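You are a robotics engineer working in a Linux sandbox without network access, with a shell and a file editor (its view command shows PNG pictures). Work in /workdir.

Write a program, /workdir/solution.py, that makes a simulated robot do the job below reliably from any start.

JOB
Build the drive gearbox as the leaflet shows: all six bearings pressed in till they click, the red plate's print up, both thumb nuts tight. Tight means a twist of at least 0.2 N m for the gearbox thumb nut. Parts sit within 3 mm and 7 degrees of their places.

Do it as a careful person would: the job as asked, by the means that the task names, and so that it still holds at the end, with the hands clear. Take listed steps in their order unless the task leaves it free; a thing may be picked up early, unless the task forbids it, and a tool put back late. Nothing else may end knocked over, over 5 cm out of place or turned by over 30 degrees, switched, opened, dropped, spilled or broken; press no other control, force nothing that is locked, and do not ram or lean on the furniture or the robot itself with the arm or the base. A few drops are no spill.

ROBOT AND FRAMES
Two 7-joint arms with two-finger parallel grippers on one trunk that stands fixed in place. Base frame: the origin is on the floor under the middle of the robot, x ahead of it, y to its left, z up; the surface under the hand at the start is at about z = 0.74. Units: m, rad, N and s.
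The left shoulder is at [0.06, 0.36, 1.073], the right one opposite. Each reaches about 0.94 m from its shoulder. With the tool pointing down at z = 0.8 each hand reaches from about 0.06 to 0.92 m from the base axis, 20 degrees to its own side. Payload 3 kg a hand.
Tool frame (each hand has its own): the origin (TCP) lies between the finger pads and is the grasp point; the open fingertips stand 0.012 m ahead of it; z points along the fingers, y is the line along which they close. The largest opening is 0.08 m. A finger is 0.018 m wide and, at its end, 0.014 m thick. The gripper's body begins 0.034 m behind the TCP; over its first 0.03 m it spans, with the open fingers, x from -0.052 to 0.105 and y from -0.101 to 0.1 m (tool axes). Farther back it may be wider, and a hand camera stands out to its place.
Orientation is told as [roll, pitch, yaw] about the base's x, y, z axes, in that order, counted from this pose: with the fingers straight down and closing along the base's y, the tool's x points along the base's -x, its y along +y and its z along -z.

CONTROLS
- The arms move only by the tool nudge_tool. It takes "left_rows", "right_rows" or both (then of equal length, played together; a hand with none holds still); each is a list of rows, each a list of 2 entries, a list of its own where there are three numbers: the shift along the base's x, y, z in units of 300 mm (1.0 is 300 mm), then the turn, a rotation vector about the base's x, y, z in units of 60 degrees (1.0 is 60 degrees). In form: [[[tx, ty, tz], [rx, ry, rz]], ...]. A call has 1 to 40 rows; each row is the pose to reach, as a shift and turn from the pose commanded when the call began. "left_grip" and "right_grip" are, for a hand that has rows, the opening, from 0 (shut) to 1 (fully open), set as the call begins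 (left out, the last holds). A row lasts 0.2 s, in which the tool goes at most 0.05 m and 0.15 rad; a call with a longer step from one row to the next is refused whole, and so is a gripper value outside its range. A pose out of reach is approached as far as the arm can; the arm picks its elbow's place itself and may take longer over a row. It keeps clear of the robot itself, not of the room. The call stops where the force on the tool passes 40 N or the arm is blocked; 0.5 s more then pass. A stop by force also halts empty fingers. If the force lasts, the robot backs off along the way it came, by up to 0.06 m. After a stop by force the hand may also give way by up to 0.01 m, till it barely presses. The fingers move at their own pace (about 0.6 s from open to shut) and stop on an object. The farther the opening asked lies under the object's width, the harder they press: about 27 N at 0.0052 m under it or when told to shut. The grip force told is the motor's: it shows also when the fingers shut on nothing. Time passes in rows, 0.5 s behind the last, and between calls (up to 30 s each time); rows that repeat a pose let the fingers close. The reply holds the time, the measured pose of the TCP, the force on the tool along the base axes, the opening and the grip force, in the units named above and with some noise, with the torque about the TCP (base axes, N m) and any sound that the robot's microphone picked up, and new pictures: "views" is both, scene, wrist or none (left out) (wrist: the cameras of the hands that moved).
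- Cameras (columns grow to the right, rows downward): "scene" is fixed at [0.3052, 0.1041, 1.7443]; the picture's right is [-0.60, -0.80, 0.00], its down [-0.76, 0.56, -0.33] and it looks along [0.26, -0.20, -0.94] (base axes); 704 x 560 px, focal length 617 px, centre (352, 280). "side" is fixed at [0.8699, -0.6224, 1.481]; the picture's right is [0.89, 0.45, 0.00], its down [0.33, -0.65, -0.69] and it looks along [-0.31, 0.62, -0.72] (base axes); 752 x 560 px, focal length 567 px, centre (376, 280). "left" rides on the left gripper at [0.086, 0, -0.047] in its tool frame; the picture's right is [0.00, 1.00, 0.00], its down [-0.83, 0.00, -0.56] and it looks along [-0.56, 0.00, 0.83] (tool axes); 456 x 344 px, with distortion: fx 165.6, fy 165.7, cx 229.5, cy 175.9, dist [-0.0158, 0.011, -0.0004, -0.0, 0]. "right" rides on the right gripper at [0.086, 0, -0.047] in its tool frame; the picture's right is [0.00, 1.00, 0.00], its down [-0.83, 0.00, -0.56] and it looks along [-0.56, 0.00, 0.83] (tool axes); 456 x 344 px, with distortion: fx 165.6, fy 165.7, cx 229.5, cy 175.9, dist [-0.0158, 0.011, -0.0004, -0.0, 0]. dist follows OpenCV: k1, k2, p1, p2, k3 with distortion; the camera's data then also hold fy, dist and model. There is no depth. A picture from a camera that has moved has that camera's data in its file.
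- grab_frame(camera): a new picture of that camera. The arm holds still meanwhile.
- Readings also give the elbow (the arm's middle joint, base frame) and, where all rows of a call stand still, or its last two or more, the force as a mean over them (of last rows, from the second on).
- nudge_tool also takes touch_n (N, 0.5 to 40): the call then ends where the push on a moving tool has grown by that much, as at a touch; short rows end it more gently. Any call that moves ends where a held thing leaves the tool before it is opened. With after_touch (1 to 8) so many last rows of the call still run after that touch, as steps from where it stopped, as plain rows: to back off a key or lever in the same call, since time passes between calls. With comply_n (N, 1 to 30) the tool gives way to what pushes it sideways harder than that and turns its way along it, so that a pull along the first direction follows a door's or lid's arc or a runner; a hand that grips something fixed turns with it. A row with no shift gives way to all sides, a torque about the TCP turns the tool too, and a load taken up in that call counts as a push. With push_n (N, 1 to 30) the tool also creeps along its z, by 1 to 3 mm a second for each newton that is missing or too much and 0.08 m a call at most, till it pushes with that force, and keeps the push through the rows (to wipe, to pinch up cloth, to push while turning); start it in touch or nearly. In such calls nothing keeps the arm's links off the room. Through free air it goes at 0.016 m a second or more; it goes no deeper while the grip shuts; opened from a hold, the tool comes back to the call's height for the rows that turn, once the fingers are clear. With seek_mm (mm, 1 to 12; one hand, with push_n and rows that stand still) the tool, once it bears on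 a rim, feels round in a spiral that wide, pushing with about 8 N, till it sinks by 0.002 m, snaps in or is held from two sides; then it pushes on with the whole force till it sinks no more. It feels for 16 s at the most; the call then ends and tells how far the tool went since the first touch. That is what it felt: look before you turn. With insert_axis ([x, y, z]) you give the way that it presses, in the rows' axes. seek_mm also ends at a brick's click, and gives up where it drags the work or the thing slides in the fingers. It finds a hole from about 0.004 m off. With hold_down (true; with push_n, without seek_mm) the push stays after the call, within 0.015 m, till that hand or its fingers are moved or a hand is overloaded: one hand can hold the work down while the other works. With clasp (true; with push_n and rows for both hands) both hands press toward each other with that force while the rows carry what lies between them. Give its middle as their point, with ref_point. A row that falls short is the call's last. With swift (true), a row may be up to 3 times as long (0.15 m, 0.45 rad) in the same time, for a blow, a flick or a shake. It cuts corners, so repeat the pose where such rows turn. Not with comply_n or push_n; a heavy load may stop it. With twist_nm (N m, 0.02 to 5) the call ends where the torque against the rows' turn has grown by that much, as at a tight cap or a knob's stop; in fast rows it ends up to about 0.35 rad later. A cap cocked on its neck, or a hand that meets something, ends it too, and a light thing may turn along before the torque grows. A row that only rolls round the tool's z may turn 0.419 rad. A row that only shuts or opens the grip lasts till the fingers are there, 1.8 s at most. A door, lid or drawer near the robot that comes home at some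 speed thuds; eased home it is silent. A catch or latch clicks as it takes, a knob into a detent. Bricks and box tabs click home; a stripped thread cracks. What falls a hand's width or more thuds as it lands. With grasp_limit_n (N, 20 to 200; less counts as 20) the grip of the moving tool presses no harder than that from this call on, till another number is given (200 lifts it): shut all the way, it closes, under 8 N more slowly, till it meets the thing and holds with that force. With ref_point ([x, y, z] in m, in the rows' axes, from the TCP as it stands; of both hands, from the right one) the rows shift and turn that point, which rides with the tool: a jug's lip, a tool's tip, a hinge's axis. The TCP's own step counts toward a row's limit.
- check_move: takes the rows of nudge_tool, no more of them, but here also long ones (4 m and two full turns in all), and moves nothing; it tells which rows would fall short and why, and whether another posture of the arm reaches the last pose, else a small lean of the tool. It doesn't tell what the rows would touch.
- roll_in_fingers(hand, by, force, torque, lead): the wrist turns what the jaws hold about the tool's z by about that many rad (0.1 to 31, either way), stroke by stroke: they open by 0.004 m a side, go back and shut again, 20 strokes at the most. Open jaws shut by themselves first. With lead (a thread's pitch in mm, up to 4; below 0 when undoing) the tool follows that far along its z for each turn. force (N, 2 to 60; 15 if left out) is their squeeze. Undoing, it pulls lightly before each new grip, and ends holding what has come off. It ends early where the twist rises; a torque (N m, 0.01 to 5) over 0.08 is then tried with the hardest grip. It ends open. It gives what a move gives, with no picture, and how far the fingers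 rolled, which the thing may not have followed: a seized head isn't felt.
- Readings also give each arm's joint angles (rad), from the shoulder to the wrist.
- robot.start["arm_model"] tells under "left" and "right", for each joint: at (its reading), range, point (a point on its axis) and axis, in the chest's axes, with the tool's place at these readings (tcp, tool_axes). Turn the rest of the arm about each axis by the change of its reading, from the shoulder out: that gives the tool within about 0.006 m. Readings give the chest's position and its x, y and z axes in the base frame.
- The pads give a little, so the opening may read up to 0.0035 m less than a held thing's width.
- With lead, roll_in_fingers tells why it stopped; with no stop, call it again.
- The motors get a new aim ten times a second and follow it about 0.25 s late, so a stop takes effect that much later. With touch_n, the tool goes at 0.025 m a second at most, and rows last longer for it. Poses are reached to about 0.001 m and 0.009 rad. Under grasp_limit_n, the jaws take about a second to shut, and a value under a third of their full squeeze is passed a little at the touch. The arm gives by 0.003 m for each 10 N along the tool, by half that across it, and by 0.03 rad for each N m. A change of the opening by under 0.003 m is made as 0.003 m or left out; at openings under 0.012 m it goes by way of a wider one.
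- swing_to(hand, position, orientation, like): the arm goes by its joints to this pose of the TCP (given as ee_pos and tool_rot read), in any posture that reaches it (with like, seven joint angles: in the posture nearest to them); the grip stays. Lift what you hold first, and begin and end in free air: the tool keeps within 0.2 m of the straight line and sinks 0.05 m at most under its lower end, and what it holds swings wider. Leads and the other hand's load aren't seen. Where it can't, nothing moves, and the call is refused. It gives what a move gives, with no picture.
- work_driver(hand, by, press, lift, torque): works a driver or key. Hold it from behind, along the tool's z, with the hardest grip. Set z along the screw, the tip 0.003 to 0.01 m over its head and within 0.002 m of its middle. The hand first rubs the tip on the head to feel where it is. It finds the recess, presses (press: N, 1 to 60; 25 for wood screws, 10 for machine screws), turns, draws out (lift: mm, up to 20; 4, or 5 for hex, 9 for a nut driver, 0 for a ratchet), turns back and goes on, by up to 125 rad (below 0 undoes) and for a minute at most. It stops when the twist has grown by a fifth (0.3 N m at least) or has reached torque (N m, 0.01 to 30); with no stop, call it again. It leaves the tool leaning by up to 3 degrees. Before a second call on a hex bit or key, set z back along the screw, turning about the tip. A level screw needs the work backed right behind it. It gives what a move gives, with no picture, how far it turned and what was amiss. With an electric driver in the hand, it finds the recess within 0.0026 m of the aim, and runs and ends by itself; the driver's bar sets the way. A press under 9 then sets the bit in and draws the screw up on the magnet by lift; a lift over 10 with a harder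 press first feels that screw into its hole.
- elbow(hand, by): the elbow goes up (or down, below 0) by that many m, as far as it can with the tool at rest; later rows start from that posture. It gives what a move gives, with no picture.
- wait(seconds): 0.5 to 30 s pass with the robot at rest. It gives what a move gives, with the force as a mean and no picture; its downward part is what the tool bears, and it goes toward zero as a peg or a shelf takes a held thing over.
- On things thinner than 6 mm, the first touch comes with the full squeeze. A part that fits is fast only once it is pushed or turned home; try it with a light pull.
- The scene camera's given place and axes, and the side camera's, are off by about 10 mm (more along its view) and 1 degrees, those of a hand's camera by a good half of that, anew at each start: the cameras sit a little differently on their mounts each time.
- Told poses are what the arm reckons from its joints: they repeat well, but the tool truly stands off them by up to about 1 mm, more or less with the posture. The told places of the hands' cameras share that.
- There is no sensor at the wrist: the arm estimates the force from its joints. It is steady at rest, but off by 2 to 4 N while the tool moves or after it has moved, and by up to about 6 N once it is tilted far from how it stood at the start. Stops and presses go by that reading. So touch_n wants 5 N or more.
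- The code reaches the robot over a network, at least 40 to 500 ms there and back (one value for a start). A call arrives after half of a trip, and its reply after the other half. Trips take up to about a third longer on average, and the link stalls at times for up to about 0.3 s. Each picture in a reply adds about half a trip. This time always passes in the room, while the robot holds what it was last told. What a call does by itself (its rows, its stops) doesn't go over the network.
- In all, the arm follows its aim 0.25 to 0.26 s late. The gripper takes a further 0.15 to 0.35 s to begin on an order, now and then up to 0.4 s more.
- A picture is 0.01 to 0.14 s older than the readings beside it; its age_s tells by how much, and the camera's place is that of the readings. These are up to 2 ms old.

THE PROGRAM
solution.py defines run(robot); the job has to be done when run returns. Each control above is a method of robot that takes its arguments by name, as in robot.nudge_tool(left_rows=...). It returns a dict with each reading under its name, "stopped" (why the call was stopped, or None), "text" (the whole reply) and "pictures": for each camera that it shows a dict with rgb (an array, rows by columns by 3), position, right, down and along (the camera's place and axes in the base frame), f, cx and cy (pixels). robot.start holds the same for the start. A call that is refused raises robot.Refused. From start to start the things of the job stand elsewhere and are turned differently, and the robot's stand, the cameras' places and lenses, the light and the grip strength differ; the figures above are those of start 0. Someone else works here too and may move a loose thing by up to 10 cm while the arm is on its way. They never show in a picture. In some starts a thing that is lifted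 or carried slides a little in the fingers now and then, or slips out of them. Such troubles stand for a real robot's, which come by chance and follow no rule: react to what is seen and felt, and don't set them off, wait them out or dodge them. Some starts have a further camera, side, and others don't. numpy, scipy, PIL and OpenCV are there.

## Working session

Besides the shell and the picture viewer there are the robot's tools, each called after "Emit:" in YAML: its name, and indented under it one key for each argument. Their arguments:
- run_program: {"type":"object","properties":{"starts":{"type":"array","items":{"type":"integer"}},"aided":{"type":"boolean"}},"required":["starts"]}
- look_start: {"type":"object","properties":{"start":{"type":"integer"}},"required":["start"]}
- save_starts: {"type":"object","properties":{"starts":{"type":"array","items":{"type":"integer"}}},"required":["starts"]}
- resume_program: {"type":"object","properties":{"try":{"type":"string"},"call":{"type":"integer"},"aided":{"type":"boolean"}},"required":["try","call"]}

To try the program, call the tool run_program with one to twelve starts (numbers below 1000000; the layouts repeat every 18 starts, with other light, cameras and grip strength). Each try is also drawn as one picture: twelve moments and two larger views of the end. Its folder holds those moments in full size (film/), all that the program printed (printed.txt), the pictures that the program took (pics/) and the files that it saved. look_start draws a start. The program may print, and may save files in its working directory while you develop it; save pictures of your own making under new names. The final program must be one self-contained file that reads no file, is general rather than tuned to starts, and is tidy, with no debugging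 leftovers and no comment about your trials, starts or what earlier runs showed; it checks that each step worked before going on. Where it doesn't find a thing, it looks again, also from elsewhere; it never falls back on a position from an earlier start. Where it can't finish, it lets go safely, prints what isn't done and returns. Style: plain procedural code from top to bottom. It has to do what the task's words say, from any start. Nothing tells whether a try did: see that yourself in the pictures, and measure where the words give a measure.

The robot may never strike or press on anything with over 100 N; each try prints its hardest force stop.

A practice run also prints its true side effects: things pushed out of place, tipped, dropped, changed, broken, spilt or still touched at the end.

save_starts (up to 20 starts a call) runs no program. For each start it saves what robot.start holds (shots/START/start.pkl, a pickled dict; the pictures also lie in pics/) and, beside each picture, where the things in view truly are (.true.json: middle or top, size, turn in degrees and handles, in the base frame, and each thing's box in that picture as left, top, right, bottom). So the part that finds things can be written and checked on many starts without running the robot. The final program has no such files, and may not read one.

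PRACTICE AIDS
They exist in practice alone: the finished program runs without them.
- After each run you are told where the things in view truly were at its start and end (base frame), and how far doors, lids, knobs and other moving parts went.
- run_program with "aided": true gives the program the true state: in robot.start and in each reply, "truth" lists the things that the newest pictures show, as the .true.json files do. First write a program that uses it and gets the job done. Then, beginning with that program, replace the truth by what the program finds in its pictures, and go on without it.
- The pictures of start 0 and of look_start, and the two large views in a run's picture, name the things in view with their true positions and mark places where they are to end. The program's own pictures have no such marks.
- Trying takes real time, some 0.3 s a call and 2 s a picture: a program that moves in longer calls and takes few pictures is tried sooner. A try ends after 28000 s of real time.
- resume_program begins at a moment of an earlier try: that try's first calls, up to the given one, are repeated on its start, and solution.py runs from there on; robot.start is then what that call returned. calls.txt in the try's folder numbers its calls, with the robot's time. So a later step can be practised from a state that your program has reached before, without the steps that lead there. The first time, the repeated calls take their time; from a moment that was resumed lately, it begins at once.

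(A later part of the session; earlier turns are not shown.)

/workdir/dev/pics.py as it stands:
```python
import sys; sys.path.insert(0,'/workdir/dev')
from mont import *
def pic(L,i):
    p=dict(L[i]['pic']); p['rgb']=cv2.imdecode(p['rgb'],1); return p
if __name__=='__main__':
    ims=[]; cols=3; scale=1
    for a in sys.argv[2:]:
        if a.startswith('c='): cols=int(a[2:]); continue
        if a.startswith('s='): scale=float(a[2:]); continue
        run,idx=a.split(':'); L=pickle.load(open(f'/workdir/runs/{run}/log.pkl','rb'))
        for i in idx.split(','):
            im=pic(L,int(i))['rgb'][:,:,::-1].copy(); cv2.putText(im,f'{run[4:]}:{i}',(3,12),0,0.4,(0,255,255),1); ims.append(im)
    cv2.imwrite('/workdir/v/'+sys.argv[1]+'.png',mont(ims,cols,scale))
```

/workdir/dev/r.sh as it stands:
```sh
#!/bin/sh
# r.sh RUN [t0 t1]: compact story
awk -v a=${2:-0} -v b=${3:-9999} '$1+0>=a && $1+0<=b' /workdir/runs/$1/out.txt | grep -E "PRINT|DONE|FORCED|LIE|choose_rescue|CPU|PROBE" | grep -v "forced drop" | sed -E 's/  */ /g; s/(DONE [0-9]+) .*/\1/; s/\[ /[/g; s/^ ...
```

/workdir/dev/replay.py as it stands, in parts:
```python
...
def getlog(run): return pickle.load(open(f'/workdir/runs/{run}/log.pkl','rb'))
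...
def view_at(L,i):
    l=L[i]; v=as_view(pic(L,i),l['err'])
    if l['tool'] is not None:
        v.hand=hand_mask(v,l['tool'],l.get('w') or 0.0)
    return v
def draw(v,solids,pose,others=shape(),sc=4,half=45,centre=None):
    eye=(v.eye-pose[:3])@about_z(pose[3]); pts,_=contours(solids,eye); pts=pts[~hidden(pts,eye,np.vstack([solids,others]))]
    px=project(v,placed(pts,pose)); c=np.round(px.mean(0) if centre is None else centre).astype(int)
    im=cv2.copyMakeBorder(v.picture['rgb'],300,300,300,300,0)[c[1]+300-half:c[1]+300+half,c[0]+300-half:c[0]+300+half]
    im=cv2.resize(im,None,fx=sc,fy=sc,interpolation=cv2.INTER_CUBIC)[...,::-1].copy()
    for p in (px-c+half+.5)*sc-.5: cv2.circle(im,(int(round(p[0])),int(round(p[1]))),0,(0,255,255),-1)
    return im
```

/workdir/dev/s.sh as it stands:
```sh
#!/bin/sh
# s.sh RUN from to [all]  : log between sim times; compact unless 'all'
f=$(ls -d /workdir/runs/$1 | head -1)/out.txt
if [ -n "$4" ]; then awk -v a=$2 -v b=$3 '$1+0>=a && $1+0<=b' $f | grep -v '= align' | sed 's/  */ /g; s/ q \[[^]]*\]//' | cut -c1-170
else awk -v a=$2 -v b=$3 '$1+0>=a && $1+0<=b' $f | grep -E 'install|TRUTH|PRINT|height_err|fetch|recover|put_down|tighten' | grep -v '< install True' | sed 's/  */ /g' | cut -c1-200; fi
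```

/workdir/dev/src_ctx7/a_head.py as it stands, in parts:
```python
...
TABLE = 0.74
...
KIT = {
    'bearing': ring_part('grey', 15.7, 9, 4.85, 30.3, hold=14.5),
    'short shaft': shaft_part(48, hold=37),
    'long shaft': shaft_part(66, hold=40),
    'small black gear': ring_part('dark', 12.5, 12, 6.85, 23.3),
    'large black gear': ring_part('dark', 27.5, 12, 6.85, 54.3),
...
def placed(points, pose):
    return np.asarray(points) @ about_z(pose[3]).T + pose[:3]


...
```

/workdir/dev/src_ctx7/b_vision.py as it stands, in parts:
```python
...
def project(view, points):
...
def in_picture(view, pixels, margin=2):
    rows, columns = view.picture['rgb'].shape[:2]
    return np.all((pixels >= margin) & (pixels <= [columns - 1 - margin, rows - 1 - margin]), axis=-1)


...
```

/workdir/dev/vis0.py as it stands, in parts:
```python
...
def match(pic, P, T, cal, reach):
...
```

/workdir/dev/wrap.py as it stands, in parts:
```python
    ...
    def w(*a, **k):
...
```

```bash
cd /workdir; for s in 202 200 209; do echo == $s; dev/r.sh 025_start$s | awk '{k=$2 $3 $4 $5 $6 $7 $8 $9; if (c[k]++<3) print}' | awk '/DONE/{printf "%s ", $0; next}{print}' | sed -E 's/\[\(\[([^]]*)\], ([0-9]*),.*/T[\1] \2/; s/0\.([0-9]{3})/\1/g' | head -70; done
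```

```text
== 202
147 DONE 1 192 DONE 2 241 DONE 3 259 FORCED short shaft 1
289 LIE short shaft [435.9 171.5 747.2] tilt 89 score 0.69 T[435, 0.17, 746] 90
311 LIE short shaft [435.4 168.6 751. ] tilt 86 score 0.71 T[435, 0.17, 746] 90
335 LIE short shaft [436.1 171.1 746.9] tilt 90 score 0.67 T[435, 0.17, 746] 90
335 = rescue -> left[430.9 172.1 757.6 -3249.4 -523.6 0. ] final 1.03 c2.3
393 LIE short shaft [402.1 -8.5 765.4] tilt 179 score 0.72 T[401, -009, 764] 180
430 DONE 4 465 DONE 5 508 DONE 6 532 FORCED small black gear 2
562 LIE small black gear [406.9 63.7 760.3] tilt 3 score 0.80 T[405, 063, 0.76] 180
584 LIE small black gear [405.9 63.2 761. ] tilt 177 score 0.86 T[405, 063, 0.76] 180
584 = rescue -> left[405.9 63.2 771.5 -1679.6 261.8 0. ] final 0.30 c1.3
641 LIE small black gear [440.7 -18.2 748. ] tilt 178 score 1.04 T[0.44, -0.02, 746] 180
691 DONE 7 707 PRINT Step 8: stopped in row 4 (left hand): the held thing left the tool
712 FORCED large black gear 2
742 LIE large black gear [574.2 -135.4 746.2] tilt 2 score 1.11 T[576, -136, 746] 0
791 DONE 8 808 PRINT Step 9: stopped in row 19 (right hand): the held thing left the tool
835 LIE spacer [551. 23.2 748.7] tilt 0 score 1.31 T[0.55, 022, 747] 180
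893 DONE 9 959 DONE 10 1008.4 DONE 11 1034.6 FORCED large bronze gear 2
1064.8 LIE large bronze gear [478. 28.6 756. ] tilt 20 score 1.06 T[477, 027, 754] 19
1064.8 = rescue -> left[478. 28.6 759. -1766.5 261.8 0. ] final -0.08 c0.6
1122.4 LIE large bronze gear [520.6 -42.1 748.5] tilt 1 score 1.07 T[519, -044, 746] 0
1183.7 DONE 12 1200.4 FORCED standoff 1
1228.4 LIE standoff [482.9 252.1 748.2] tilt 88 score 1.28 T[483, 251, 748] 90
1228.4 = rescue -> left[482.4 261.4 758.4 -1516.5 -523.6 0. ] final 1.08 c1.1
1284.7 LIE standoff [351.9 288.7 756.1] tilt 180 score 1.33 T[351, 288, 755] 180
1329.8 DONE 13 1377.8 DONE 14 1399.2 FORCED plate 1
1428.1 LIE plate [536.2 53.7 794.3] tilt 29 score 0.54 T[553, 034, 782] 24
1450.4 LIE plate [549.8 38.1 788.2] tilt 27 score 0.59 T[553, 034, 782] 24
1473.2 LIE plate [580.3 6.8 766. ] tilt 15 score 0.29 []
1473.2 = rescue -> left[536.9 51.1 799.8 -2356.7 0. 0. ] final -0.22 c2.6
1488.7 PRINT Step 15: stopped in row 2 (left hand): the force on the tool passed its limit at 45 N 
1516.9 LIE plate [542.2 41.2 775.3] tilt 16 score 0.49 T[555, 031, 781] 23
1539.3 LIE plate [563.6 41.3 848.6] tilt 31 score 0.28 []
1539.3 = rescue -> left[556.7 28.1 780.6 834.3 0. 0. ] final 0.12 c6.6
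1552.0 PRINT Step 15: stopped in row 12 (left hand): the force on the tool passed its limit at 48 N 
1580.3 LIE plate [550.8 42.4 781.3] tilt 30 score 0.43 T[559, 028, 0.78] 23
1603.1 LIE plate [587.9 67.9 761.9] tilt 31 score 0.28 []
1637.3 LIE plate [540.2 -453.9 777.8] tilt 35 score 0.27 []
1660.9 LIE plate [565.2 41. 769.4] tilt 18 score 0.54 T[559, 028, 0.78] 23
1684.6 LIE plate [551.7 34.6 773. ] tilt 16 score 0.64 T[559, 028, 0.78] 23
1707.1 LIE plate [561.1 58.4 770.1] tilt 15 score 0.45 []
1731.1 LIE plate [311.5 287.8 782.8] tilt 35 score 0.38 []
1760.9 LIE plate [331.9 520.8 795.1] tilt 31 score 0.22 []
1790.6 LIE plate [621.5 -445.3 742.2] tilt 0 score 0.16 []
1814.4 LIE plate [556.1 35.4 774.9] tilt 19 score 0.72 T[559, 028, 0.78] 23
1838.6 LIE plate [557.8 29.7 774.9] tilt 18 score 0.77 T[559, 028, 0.78] 23
1838.6 = rescue -> right[544.6 43.6 791.8 761.6 -261.8 0. ] final -0.22 c3.1
1853.9 PRINT Step 15: stopped in row 2 (right hand): the force on the tool passed its limit at 42 N 
1886.1 LIE plate [566.7 31.2 767.4] tilt 16 score 0.49 T[563, 026, 779] 23
1907.8 LIE plate [579.3 97.3 833.9] tilt 30 score 0.26 []
1907.8 = rescue -> left[554.5 46.5 779.5 673.4 261.8 0. ] final 0.15 c2.2
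1919.8 PRINT Step 15: stopped in row 8 (left hand): the force on the tool passed its limit at 49 N 
1948.4 LIE plate [558.3 39.7 779.2] tilt 18 score 0.50 T[568, 023, 778] 22
1969.8 LIE plate [595.4 -4.8 759.7] tilt 13 score 0.30 []
1969.8 = rescue -> left[570.8 24.8 783.9 -2441.4 0. 0. ] final -0.10 c2.8
1986.9 PRINT Step 15: stopped in row 2 (left hand): the force on the tool passed its limit at 45 N 
2016.0 LIE plate [566.9 23.2 770.7] tilt 17 score 0.66 T[571, 0.02, 777] 21
2037.7 LIE plate [570.6 20.5 773. ] tilt 18 score 0.72 T[571, 0.02, 777] 21
2037.7 = rescue -> left[557.4 34.6 789.7 754.4 -261.8 0. ] final -0.25 c2.4
2096.0 LIE plate [720.3 3.4 753.6] tilt 7 score 1.27 T[0.72, -001, 754] 7
2117.3 LIE plate [720.2 3.7 753.6] tilt 7 score 1.25 T[0.72, -001, 754] 7
2117.3 = rescue -> left[721. 23.8 758.9 -35.6 261.8 0. ] final 0.30 c1.1
2172.2 LIE plate [721.6 80.5 755.4] tilt 7 score 0.95 T[721, 076, 757] 0
2172.2 = rescue -> left[720.9 100.7 759.3 -3110.9 0. 0. ] final -0.12 c1.0
2226.8 LIE plate [728.8 82.8 755.2] tilt 5 score 1.02 T[0.73, 078, 757] 0
2226.8 = rescue -> left[721.6 101.7 758.1 361.8 0. 0. ] final 0.08 c0.3
2284.6 LIE plate [707.8 83.2 755.4] tilt 5 score 0.92 T[0.71, 078, 757] 0
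2284.6 = rescue -> left[715.9 64.7 759.1 415.8 0. 0. ] final -0.08 c0.5
2300.5 CPU 231
== 200
125 DONE 1 162 DONE 2 199 DONE 3 229 DONE 4 244 FORCED short shaft 1
265 LIE short shaft [581.4 137. 745.8] tilt 89 score 0.77 T[582, 139, 746] 90
265 = rescue -> left[577.3 134.2 756.7 599.3 -523.6 0. ] final 1.03 c1.1
314 LIE short shaft [412.7 293.9 763.3] tilt 180 score 0.78 T[412, 294, 764] 0
344 DONE 5 359 FORCED long shaft 1
382 LIE long shaft [577.8 34.2 773.4] tilt 1 score 0.73 T[578, 035, 773] 0
413 DONE 6 458 DONE 7 470 FORCED large black gear 1
493 LIE large black gear [544.8 41.8 746.4] tilt 1 score 1.00 T[544, 043, 746] 0
534 DONE 8 564 DONE 9 586 FORCED spacer 1
608 LIE spacer [582.6 -45. 747. ] tilt 2 score 1.08 T[581, -045, 747] 0
649 DONE 10 668 FORCED small bronze gear 2
692 LIE small bronze gear [583.5 42.8 746.5] tilt 2 score 1.13 T[584, 043, 746] 0
734 DONE 11 779 DONE 12 794 FORCED standoff 2
817 LIE standoff [539.1 113.8 747.9] tilt 88 score 1.24 T[539, 114, 748] 90
817 = rescue -> left[529.9 112.7 758.7 116.4 -523.6 0. ] final 1.02 c1.2
866 LIE standoff [432.7 80.6 754.1] tilt 180 score 1.30 T[433, 082, 755] 0
897 DONE 13 929 DONE 14 995 DONE 15 1007.2 FORCED bearing 1
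1029.9 LIE bearing [720.8 245.7 744.4] tilt 1 score 0.99 T[0.72, 246, 745] 0
1065.6 DONE 16 1107.7 DONE 17 1176.3 DONE 18 1336.3 DONE 19 1348.4 FORCED nut 1
1372.8 LIE nut [742.8 61.5 747.6] tilt 179 score 1.25 []
1589.4 PROBE g34 [(0.15, 0, np.float64(0.74)), (0.25, 0, 'through'), (0.25, 1, np.float64(0.03)), (0.32, 1, np.float64(0.14)), (0.
1605.8 PROBE roll 0.2 ['fingers rolled: 035', 'strokes: 2', 'stopped: the twist at the wrist rose to the torque asked for']
1621.6 PROBE roll 0.3 ['fingers rolled: 017', 'strokes: 2', 'stopped: the twist at the wrist rose to the torque asked for']
1625.3 DONE 20 1631.0 CPU 92
== 209
142 DONE 1 185 DONE 2 235 DONE 3 273 DONE 4 307 DONE 5 328 FORCED long shaft 2
365 LIE long shaft [526.5 -135.6 746.4] tilt 90 score 0.87 T[526, -136, 746] 90
365 = rescue -> right[518.9 -150.9 756.8 1108.8 -523.6 0. ] final 1.05 c0.9
418 LIE long shaft [496.5 -168.7 773.5] tilt 1 score 0.89 T[496, -169, 773] 0
459 DONE 6 472 FORCED small black gear 1
500 LIE small black gear [710.4 -43.9 745.8] tilt 3 score 1.07 T[0.71, -045, 746] 0
518 LIE small black gear [709.9 -44.5 746.4] tilt 1 score 1.11 T[0.71, -045, 746] 0
577 DONE 7 591 FORCED large black gear 1
617 LIE large black gear [521.7 -205. 746.4] tilt 1 score 1.05 T[522, -206, 746] 0
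661 DONE 8 683 FORCED spacer 2
711 LIE spacer [649.8 -34.9 761. ] tilt 1 score 1.11 T[0.65, -036, 761] 0
711 = rescue -> right[649.8 -34.9 771.5 -297.3 523.6 0. ] final 0.53 c2.0
772 LIE spacer [720.1 -139.8 747.3] tilt 1 score 1.23 T[0.72, -0.14, 747] 0
823 DONE 9 875 DONE 10 917 DONE 11 931 FORCED large bronze gear 1
958 LIE large bronze gear [677.8 -152.9 746.6] tilt 0 score 1.09 T[677, -153, 746] 0
1003.8 DONE 12 1031.0 FORCED standoff 2
1057.1 LIE standoff [676.6 98.6 747.8] tilt 90 score 1.09 T[676, 099, 748] 90
1057.1 = rescue -> left[680.6 96.6 754.8 -464.2 0. 0. ] final 0.00 c9.0
1116.0 LIE standoff [738.4 299.8 747.6] tilt 90 score 1.19 T[738, 0.3, 748] 90
1116.0 = rescue -> left[739. 309.1 758.1 -1635.6 -523.6 0. ] final 1.04 c0.9
1167.0 LIE standoff [613.1 425.8 754.7] tilt 179 score 1.23 T[613, 426, 755] 0
1206.4 DONE 13 1226.1 FORCED standoff 2
1253.6 LIE standoff [661.2 -80.1 755. ] tilt 1 score 1.14 T[661, -081, 755] 0
1294.7 DONE 14 1336.3 DONE 15 1379.2 DONE 16 1393.9 FORCED bearing 1
1421.8 LIE bearing [540.8 27.7 744.9] tilt 2 score 0.91 []
1468.8 DONE 17 1514.2 DONE 18 1692.4 DONE 19 1711.5 FORCED nut 2
1739.8 LIE nut [506.4 -72.2 747.9] tilt 179 score 1.21 []
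1977.5 PROBE g36 [(0.15, 0, 'through'), (0.25, 0, 'through'), (0.25, 1, np.float64(0.12)), (0.32, 1, np.float64(0.01)), (0.4, 1, '
1994.8 PROBE roll 0.2 ['fingers rolled: 017', 'strokes: 2', 'stopped: the twist at the wrist rose to the torque asked for']
2011.9 PROBE roll 0.3 ['fingers rolled: 017', 'strokes: 2', 'stopped: the twist at the wrist rose to the torque asked for']
2016.0 DONE 20 2022.4 CPU 123
```

```bash
cd /workdir; for s in 207 211 210; do echo == $s; dev/r.sh 025_start$s | grep -v PROBE | awk '{k=$2 $3 $4 $5 $6 $7 $8 $9; if (c[k]++<3) print}' | awk '/DONE/{printf "%s ", $0; next}{print}' | sed -E 's/\[\(\[([^]]*)\], ([0-9]*),.*/T[\1] \2/; s/0\.([0-9]{3})/\1/g' | head -80; done
```

```text
== 207
131 DONE 1 143 FORCED bearing 1
167 LIE bearing [546.9 -108.6 744.2] tilt 0 score 0.99 T[547, -107, 745] 0
204 DONE 2 240 DONE 3 274 DONE 4 292 FORCED short shaft 2
317 LIE short shaft [511.9 -189. 746. ] tilt 90 score 0.80 T[512, -187, 746] 90
317 = rescue -> right[511.9 -189. 756.5 1393.2 261.8 0. ] final 0.26 c6.7
366 LIE short shaft [540.8 -139.9 746.1] tilt 90 score 0.76 T[0.54, -138, 746] 90
366 = rescue -> right[535.8 -140.2 756.7 74.5 -523.6 0. ] final 1.04 c1.2
418 LIE short shaft [597.1 -112.1 763.4] tilt 179 score 0.84 T[597, -0.11, 764] 180
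446 DONE 5 484 DONE 6 538 DONE 7 551 FORCED large black gear 1
575 LIE large black gear [386.9 -90.8 746. ] tilt 1 score 1.01 T[388, -091, 746] 0
606 DONE 8 650 DONE 9 697 DONE 10 725 DONE 11 767 DONE 12 801 DONE 13 819 PRINT Step 14: the standoff is not between the fingers.
841 LIE standoff [717.8 199.1 754.3] tilt 179 score 1.25 T[719, 199, 755] 0
854 FORCED standoff 1
877 LIE standoff [715.2 195.5 754.1] tilt 180 score 1.25 T[717, 196, 755] 0
915 DONE 14 963 DONE 15 999 DONE 16 1038.0 DONE 17 1051.4 PRINT Step 18: stopped in row 3 (right hand): the held thing left the tool
1074.9 LIE bearing [836.3 -244.1 744.3] tilt 0 score 1.00 []
1117.6 DONE 18 1134.8 PRINT Step 19: stopped in row 31 (right hand): the held thing left the tool
1159.5 LIE nut [406.9 -179.6 747.6] tilt 179 score 1.23 []
1332.1 DONE 19 1350.0 FORCED nut 2
1375.2 LIE nut [602.1 -91.9 745. ] tilt 0 score 1.12 []
1672.4 PRINT Step 20: the nut at OUT stud does not get tight.
1697.1 LIE nut [476.7 -143.1 752. ] tilt 46 score 0.28 []
1717.4 LIE nut [518.5 -362. 755.6] tilt 43 score 0.33 []
1736.3 LIE nut [537.4 -288.4 785.2] tilt 12 score 0.29 []
1756.6 LIE nut [365.2 102.2 754.3] tilt 46 score 0.27 []
1775.1 LIE nut [523.4 222.4 752. ] tilt 30 score 0.33 []
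1799.2 LIE nut [426.7 397.4 752.9] tilt 100 score 0.10 []
1821.3 LIE nut [716.2 -469.8 752.1] tilt 54 score 0.43 []
1839.5 LIE nut [607.5 -75.5 751.8] tilt 47 score 0.31 []
1853.2 PRINT Step 20: stopped in row 10 (right hand): the held thing left the tool
1876.2 LIE nut [612. 34.5 745. ] tilt 0 score 1.13 []
2161.8 PRINT Step 20: the nut at OUT stud does not get tight.
2185.5 LIE nut [554.3 -317.4 753.2] tilt 77 score 0.28 []
2204.9 LIE nut [521.2 -496.3 754.6] tilt 55 score 0.27 []
2223.2 LIE nut [537.9 -289.9 782.4] tilt 19 score 0.29 []
2240.8 LIE nut [562.3 -233.4 823.5] tilt 23 score 0.24 []
2259.2 LIE nut [532.1 225.6 752. ] tilt 44 score 0.42 []
2282.9 LIE nut [453.8 338.2 753.6] tilt 47 score 0.25 []
2301.5 CPU 169
== 211
94 PRINT Step 1: no short shaft where it was seen.
97 PRINT Step 1: no short shaft where it was seen.
126 PRINT Step 1: no short shaft where it was seen.
182 DONE 1 210 PRINT Step 2: the bearing at MID did not click.
231 LIE bearing [500.5 39.7 753.4] tilt 7 score 0.66 T[501, 0.04, 753] 0
248 LIE bearing [500.3 40.4 753.6] tilt 1 score 0.70 T[501, 0.04, 753] 0
269 DONE 2 308 DONE 3 337 DONE 4 367 DONE 5 387 FORCED long shaft 2
416 LIE long shaft [463.3 156.4 773.4] tilt 0 score 0.67 T[464, 156, 773] 0
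431 LIE long shaft [463.2 156.3 773.6] tilt 1 score 0.70 T[464, 156, 773] 0
447 LIE long shaft [463.3 156.1 773.2] tilt 0 score 0.78 T[464, 156, 773] 0
480 DONE 6 525 DONE 7 542 FORCED large black gear 2
564 LIE large black gear [641.2 199. 752. ] tilt 9 score 0.24 []
581 LIE large black gear [508.2 28.8 779.3] tilt 67 score 0.73 T[509, 028, 781] 64
581 = rescue -> right[510.8 25.2 786.3 2193.1 0. 0. ] final 0.85 c4.1
636 LIE large black gear [379.5 98.6 745.9] tilt 3 score 1.05 T[0.38, 098, 746] 0
676 DONE 8 693 FORCED spacer 2
718 LIE spacer [560.8 26.3 746.4] tilt 2 score 1.01 T[562, 026, 747] 0
766 DONE 9 828 DONE 10 865 DONE 11 915 DONE 12 928 FORCED standoff 1
952 LIE standoff [529.3 -51.6 747.6] tilt 89 score 1.18 T[0.53, -051, 748] 90
952 = rescue -> right[522.9 -63.8 758.3 1085.9 -523.6 0. ] final 1.03 c2.7
1011.8 LIE standoff [490.1 -100.9 754. ] tilt 180 score 1.17 T[491, -101, 755] 180
1047.3 DONE 13 1065.3 FORCED standoff 2
1088.3 LIE standoff [593.7 51.8 754.2] tilt 179 score 1.07 T[595, 051, 755] 180
1137.7 DONE 14 1175.1 PRINT Step 15: stopped in row 23 (left hand): the held thing left the tool
1195.8 LIE plate [584. -37.4 748.6] tilt 2 score 1.13 T[588, -035, 0.75] 5
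1211.4 LIE plate [583.7 -37.1 749.9] tilt 3 score 1.20 T[588, -035, 0.75] 5
1211.4 = rescue -> right[563.5 -37.1 753.9 1570.5 0. 0. ] final 0.04 c0.5
1256.4 LIE plate [576.3 -51.9 742.9] tilt 1 score 1.19 T[579, -048, 743] 0
1272.0 LIE plate [576.2 -51.8 742.7] tilt 1 score 1.21 T[579, -048, 743] 0
1307.0 DONE 15 1368.8 DONE 16 1382.8 PRINT Step 17: stopped in row 8 (right hand): the held thing left the tool
1404.0 LIE bearing [698.1 -98.8 744.3] tilt 0 score 0.97 []
1456.6 DONE 17 1499.3 DONE 18 1520.2 FORCED nut 2
1542.0 LIE nut [505.4 -93.1 745.1] tilt 0 score 1.00 []
1699.3 DONE 19 1979.3 PRINT Step 20: the nut at OUT stud does not get tight.
2002.4 LIE nut [584.6 154.9 752. ] tilt 73 score 0.24 []
2029.8 LIE nut [542.1 -465.4 754.3] tilt 76 score 0.28 []
2047.0 LIE nut [451.3 -73.6 752.2] tilt 39 score 0.18 []
2065.7 LIE nut [498.5 -1.3 799.1] tilt 21 score 0.22 []
2083.1 LIE nut [548.4 186.8 747.7] tilt 9 score 0.21 []
2106.9 LIE nut [441.3 321.3 752.1] tilt 46 score 0.23 []
2128.9 LIE nut [724.8 -407.9 752.3] tilt 48 score 0.50 []
2145.1 LIE nut [731.4 -410.1 753.3] tilt 64 score 0.25 []
2161.4 LIE nut [731.3 -297.1 753.4] tilt 60 score 0.39 []
2179.5 LIE nut [739.5 125.5 747.3] tilt 170 score 0.30 []
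2202.3 LIE nut [595.1 122.9 752.8] tilt 47 score 0.29 []
2220.0 LIE nut [705.4 400.9 752. ] tilt 49 score 0.24 []
2243.1 LIE nut [790.6 -494.9 754.9] tilt 73 score 0.35 []
2262.4 LIE nut [844. -209.9 754.6] tilt 45 score 0.24 []
2279.1 LIE nut [788.1 125.8 751.2] tilt 40 score 0.53 []
2300.2 CPU 222
== 210
127 DONE 1 165 DONE 2 201 DONE 3 232 DONE 4 258 DONE 5 290 DONE 6 338 DONE 7 400 DONE 8 443 DONE 9 456 FORCED spacer 1
480 LIE spacer [689. 16.7 750.4] tilt 90 score 1.09 T[689, 016, 751] 90
480 = rescue -> left[689. 16.7 757.4 368. -261.8 0. ] final 0.85 c1.4
530 LIE spacer [500.8 257.7 746.8] tilt 1 score 1.13 T[0.5, 257, 747] 180
562 DONE 10 574 FORCED small bronze gear 1
598 LIE small bronze gear [657.3 -26.7 746.7] tilt 4 score 1.03 T[658, -026, 746] 0
637 DONE 11 652 FORCED large bronze gear 1
677 LIE large bronze gear [640.4 7.6 746.7] tilt 2 score 1.05 T[0.64, 006, 746] 0
717 DONE 12 750 DONE 13 769 FORCED standoff 1
793 LIE standoff [702.1 -46.5 754.4] tilt 179 score 1.19 T[702, -046, 755] 0
827 DONE 14 842 FORCED plate 1
869 LIE plate [814.7 -51.7 756.3] tilt 7 score 0.85 T[815, -055, 757] 0
869 = rescue -> right[813.4 -31.5 759.5 3201.6 261.8 0. ] final 0.14 c0.5
916 LIE plate [702. -60.8 742.1] tilt 0 score 1.15 T[703, -063, 743] 0
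931 LIE plate [701.8 -60.6 742.6] tilt 1 score 1.13 T[703, -063, 743] 0
967 DONE 15 982 FORCED bearing 1
1005.5 LIE bearing [631.3 -173.8 744.4] tilt 1 score 0.90 []
1049.4 DONE 16 1087.0 DONE 17 1123.9 PRINT Step 18: the bearing at OUT did not click.
1146.9 LIE bearing [550.1 90.1 794.7] tilt 1 score 0.77 T[0.55, 089, 794] 1
1165.3 LIE bearing [550.1 89.5 794.3] tilt 4 score 0.75 T[0.55, 089, 794] 1
1165.3 = rescue -> left[550.1 89.5 804.8 -1429.1 0. 0. ] final 0.06 c0.6
1211.5 LIE bearing [460.8 180.8 744.6] tilt 2 score 0.96 T[0.46, 0.18, 745] 0
1251.6 DONE 18 1409.1 DONE 19 1661.4 DONE 20 1666.1 CPU 97
```

```bash
cd /workdir; cat > dev/nut.sh <<'E'
#!/bin/sh
# per tighten call: torque(x100)/width pairs
awk '/> tighten/{on=1; printf "\n%s %s: ", $1, $NF} /DONE|PRINT|PROBE/{on=0} on && / \. [lr] /{ match($0,/T-?[0-9.]+ w[0-9.]+/); split(substr($0,RSTART+1,RLENGTH-1),a," w"); s=$0; sub(/^[^[]*\[ */,"",s); split(s,b," +"); if (a[2]<28) printf "%d/%d ", a[1]*100, (a[2]*10)%100; else printf "[%d] ", a[1]*100 }' /workdir/runs/$1/out.txt; echo
E
chmod +x dev/nut.sh; dev/nut.sh 025_start211 | cut -c1-1100; dev/nut.sh 025_start207 | cut -c1-900 | head -3; dev/s.sh 025_start211 1715 1775 all | cut -c1-150
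```

```text
1565.8 stud: -7/44 [-7] [6] 2/49 14/49 [10] [5] 4/46 1/46 [1] [-1] 6/44 6/44 [-2] [6] 3/44 11/44 [15] [0] 3/44 12/44 [0] [-6] 10/44 13/44 [18] [6] -4/46 -1/46 [2] [-10] 1/46 -4/46 3/46 [3] [4] 3/46 13/46 4/46 [-6] [-8] 5/46 -5/46 31/46 [7] [8] 9/46 23/46 38/46 [7] [4] 1/41 15/46 28/46 [4] [-3] 21/41 26/46 23/46 [5] [2] 6/44 20/46 22/46 [3] [1] -9/44 18/46 24/44 [5] [-2] [10] 
1724.0 stud: 5/44 [4] [0] 4/41 4/44 [-5] [-1] 6/41 -8/38 [-10] [1] -3/41 -7/41 [-5] [1] 11/41 6/41 [8] [1] 10/41 4/41 [4] [5] 6/44 8/44 [6] [3] 8/44 14/44 [10] [4] 6/44 10/44 7/44 [5] [7] -1/38 14/38 7/38 [7] [-1] 11/41 2/41 6/41 [9] [-3] -5/38 13/38 6/38 [5] [5] 3/44 17/44 -2/44 [-3] [8] 6/44 -3/44 4/44 [3] [4] 4/44 5/44 -1/44 [2] [7] 14/44 3/44 3/44 [3] [11] 12/38 1/38 11/38 [14] [13] 3/41 4/41 7/41 [7] [5] 5/41 11/41 7/41 [8] [1] 12/44 3/44 -2/44 [1] [5] 1/41 8/41 5/41 [1] [15] 1/44 10/44 14/44 [14] [7] 1/44 11/44 7/44 [6] [3] 13/38 -1/38 5/38 [4] [12] 14/41 0/41 11/41 [11] [1] 9/38 19/38 -3/38 [-4] [1] 11/44 0/44 7/44 [8] [2] 2/41 6/41 6/41 [2] [5] 3/44 2/44 6/44 [7] [13] 7/41 2/41 3/41 [1] [8] 8/41 10/41 12/41 [11] [10] 7/41 9/41 2/41 [0] [2] -3/41 

1187.8 stud: 1/41 [4] [-9] -4/45 17/45 [11] [-2] 5/45 -24/45 [-21] [3] 11/45 -24/45 [2] [13] 7/48 -2/48 [7] [4] -3/48 -17/48 [-15] [-4] 4/45 -33/45 [-11] [-3] -7/48 -4/48 [-16] [1] 5/45 8/45 [5] [4] -2/45 -1/45 -3/45 [-2] [-17] -12/45 7/45 -4/45 [1] [-2] -8/48 7/48 18/45 [9] [9] -4/41 6/41 12/41 [-5] [-5] -5/41 7/41 11/45 [-14] [13] -9/45 9/41 34/45 [3] [5] 5/45 15/41 32/48 [5] [-8] 6/45 -5/38 22/45 [5] [0] [-16] 
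1410.0 stud: -8/45 [-8] [4] 5/41 1/45 [5] [-5] -4/41 -6/41 [-7] [2] 7/38 5/38 [11] [-7] -8/41 -2/41 [-5] [1] -2/41 1/41 [1] [-1] 1/41 -8/41 [-11] [-6] -4/41 -3/41 [-1] [5] 4/41 -5/41 [-6] [-1] -1/38 4/38 1/38 [0] [4] 1/41 -4/41 -3/41 [-4] [2] -2/41 10/41 -3/41 [-2] [2] 0/41 0/41 0/41 [-1] [-16] -10/41 1/41 -7/41 [-8] [2] -2/41 -3/41 6/41 [6] [-7] -6/41 3/41 -8/41 [-7] [4] 1/41 -8/41 -13/41 [-16] [-4] -2/41 -6/41 -7/41 [-7] [-7] -4/41 -8/41 -6/41 [-6] [5] 7/45 -3/45 -4/45 [-5] [3] -2/41 -1/41 0/41 [0] [1] 1/41 1/41 -6/41 [-5] [-1] -7/41 1/41 1/41 [2] [-11] -10/41 -4/41 2/41 [3] [-1] -2/41 -8/41 -4/41 [-7] [0] 0/41 -1/41 -2/41 [-2] [-5] -8/45 -7/45 -1/45 [-1] [1] 2/45 -18/45 -12/45 [-14] [0] -1/41 -8/41 -8/41 [-5] [-1] 0/38 -2/38 -7/38 [-7] [6] 4/41 -2/41 -1/41 [-1] [-9] -5/38 -5/38 -5/38 [-2] [3] 6/41 0/41 -5/41 [-6] [1] 3/45 
1716.3 . l 6 {'touch_n': 7} [557.7 100.4 823.3] [ 0. 2. 904.] F [ 0.3 1.7 -0.3] T0.08 w24.4 g36 
1718.1 . l 2 [557.8 100.5 823.1] [ 0. 2. 904.] F [ 0.7 1.3 -0.9] T0.10 w24.4 g36 
1719.1 . l 1 [557.7 100.5 823.3] [ 0. 2. 913.] F [ 0.1 1.7 -0.8] T0.07 w24.4 g36 
1719.9 . l 1 [557.7 100.5 823.1] [ 0. 2. 913.] F [ 0.2 1.8 -0.7] T0.08 w24.4 g37 
1720.7 . l 1 [557.2 99.3 823.3] [ 0. 2. 904.] F [-1.1 1.8 -1.1] T0.08 w24.4 g36 
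1721.4 . l 6 {'touch_n': 7} [556.9 99.2 813.7] [ 2. 2. 904.] F [-1.5 2. -0.6] T-0.02 w24.4 g36 
1723.2 < enter True
1723.2 > slide_home nut@OUT stud
1723.2 . l 1 {'touch_n': 7} [557.7 99.5 812.5] [ 2. 2. 904.] F [-3.3 1.4 0.4] T0.11 w24.4 g36 
1724.0 < slide_home True
1724.0 > finish nut@OUT stud
1724.0 > tighten nut@OUT stud
1724.0 . l 13 [558. 99.7 810.9] [ 3. 2. 2594.] F [ 2.7 1.4 -1.1] T0.05 w24.4 g36 
1727.3 . l 3 [558. 99.7 810.8] [ 3. 2. 2596.] F [ 0.2 2.5 -1.5] T0.04 w32.2 g0 
1728.5 . l 14 [557. 100. 808.] [ -1. 2. 1122.] F [-0.7 1.8 0.9] T0.00 w32.2 g0 
1731.8 . l 1 [557.5 99.9 808.1] [ -2. 2. 1117.] F [-1.2 1.8 -0.6] T0.04 w24.1 g37 
1732.8 . l 14 [557.7 99.5 806.9] [ -2. 0. 2594.] F [-0.5 0.8 1.7] T0.04 w24.4 g36 
1736.2 . l 3 [557.7 99.6 806.1] [ -2. 0. 2594.] F [-0.2 0.9 -0.6] T-0.05 w32.2 g0 
1737.4 . l 14 [557.7 100.1 807.6] [ 4. -2. 1121.] F [-0.1 0.4 0.4] T-0.01 w32.2 g0 
1740.8 . l 1 [557.5 99.8 807.6] [ 4. -2. 1121.] F [0.3 0.7 0.3] T0.06 w24.1 g36 
1742.0 . l 14 [557.4 99.7 807.9] [ -3. 2. 2600.] F [-1.1 1.6 -0.1] T-0.08 w23.8 g37 
1745.4 . l 3 [557.4 99.7 807.8] [ -3. 2. 2602.] F [-1.3 1.4 0.1] T-0.10 w31.9 g0 
1747.0 . l 14 [557.5 100.2 807.4] [ 3. 2. 1126.] F [-1.3 2.3 -1. ] T0.01 w31.9 g0 
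1750.4 . l 1 [557.1 99.3 807.6] [ -2. -5. 1121.] F [-0.8 2.1 -1.1] T-0.03 w24.1 g36 
1751.6 . l 14 [557.8 99.6 808.2] [ 0. 4. 2599.] F [-1.1 2.9 1.5] T-0.07 w24.1 g36 
1755.0 . l 3 [557.8 99.5 808.2] [ 0. 4. 2601.] F [-1.1 2.7 1.1] T-0.05 w32.2 g0 
1756.2 . l 14 [557.8 99.5 808.5] [ -4. 0. 1120.] F [-0.5 1.9 0.9] T0.01 w32.2 g0 
1759.6 . l 1 [557.6 99.8 808.5] [ -4. 2. 1119.] F [-1.2 3. 0.8] T0.11 w24.1 g36 
1760.8 . l 14 [557.6 99.8 808.5] [ -2. 1. 2597.] F [-3.2 1.6 -0.7] T0.06 w24.1 g37 
1764.1 . l 3 [557.6 100. 808.2] [ -2. 2. 2601.] F [-3.1 1.3 -0.3] T0.08 w32.2 g0 
1765.3 . l 14 [557.7 100.6 808.7] [ 0. 4. 1122.] F [-1.4 1.7 0. ] T0.01 w32.2 g0 
1768.7 . l 1 [557.9 100. 807.6] [ 0. 4. 1117.] F [-2.6 2. 0.2] T0.10 w24.1 g36 
1769.9 . l 14 [557.8 99.7 808.1] [ 0. 0. 2599.] F [-0.7 2.3 1.1] T0.04 w24.1 g36 
1773.2 . l 3 [557.8 99.7 808.1] [ 0. 0. 2601.] F [-0.5 1.6 -0.1] T0.04 w31.9 g0 
1774.4 . l 14 [557.5 99.8 808. ] [ 2. 4. 1120.] F [ 0.4 0.8 -1.4] T0.05 w31.9 g0 
```

```bash
cd /workdir; python - <<'E'
exec(open('/workdir/dev/replay.py').read())
rows=[]
for run,t in (('025_start211',2065.7),('025_start207',1736.3)):
    L=getlog(run); i=min(range(len(L)),key=lambda k:abs(L[k]['t']-t)); b=L[i]['base']; p=placed([0.0822,0.014,0.055],b)
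    ims=[]
    ks=[k for k in range(len(L)) if L[k]['cam']!='scene' and abs(L[k]['t']-t)<70 and in_picture(view_at(L,k),project(view_at(L,k),p),30)]
    ks=sorted(ks,key=lambda k:np.linalg.norm(view_at(L,k).eye-p))[:4]
    for k in ks:
        v=view_at(L,k); ims.append(draw(v,KIT['nut'].shape,np.r_[p[:2],TABLE+0.0494,0],sc=3,half=50))
    rows.append(np.hstack(ims))
cv2.imwrite('/workdir/v/a.png',np.vstack(rows))
E
```

```text
(no output)
```

View /workdir/v/a.png

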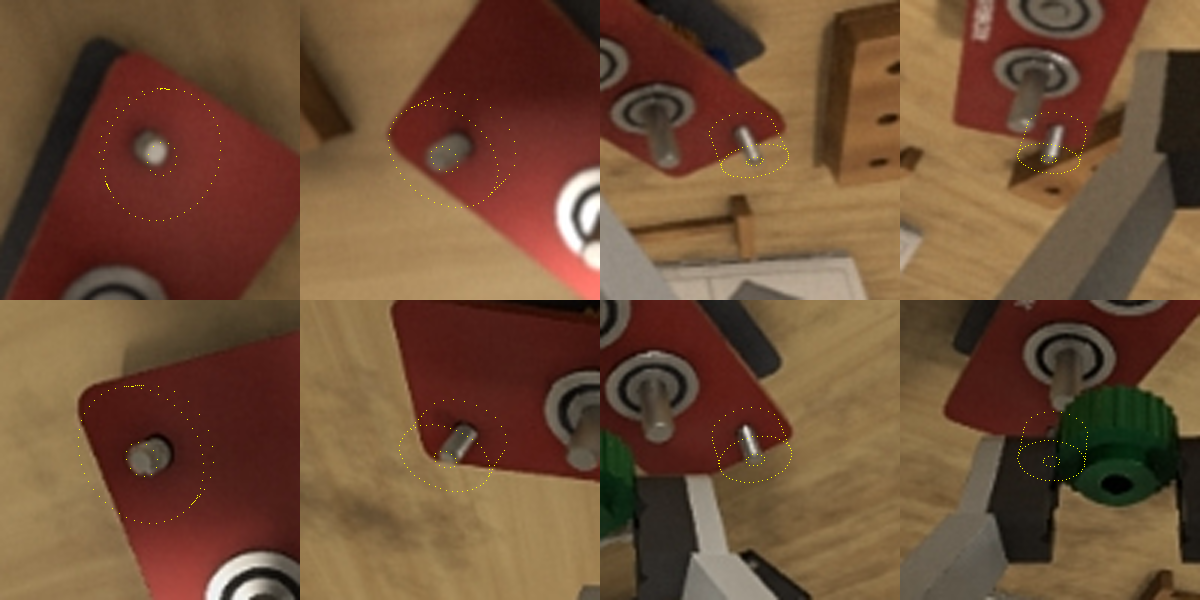

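```bash
cd /workdir; wc -l src/*
```

```text
  193 src/a_head.py
  214 src/b_vision.py
  168 src/b_wander.py
  248 src/c_motion.py
  292 src/d_survey.py
  206 src/e_plan.py
  303 src/f_handle.py
  115 src/f_strays.py
   65 src/g_run.py
 1804 total
```

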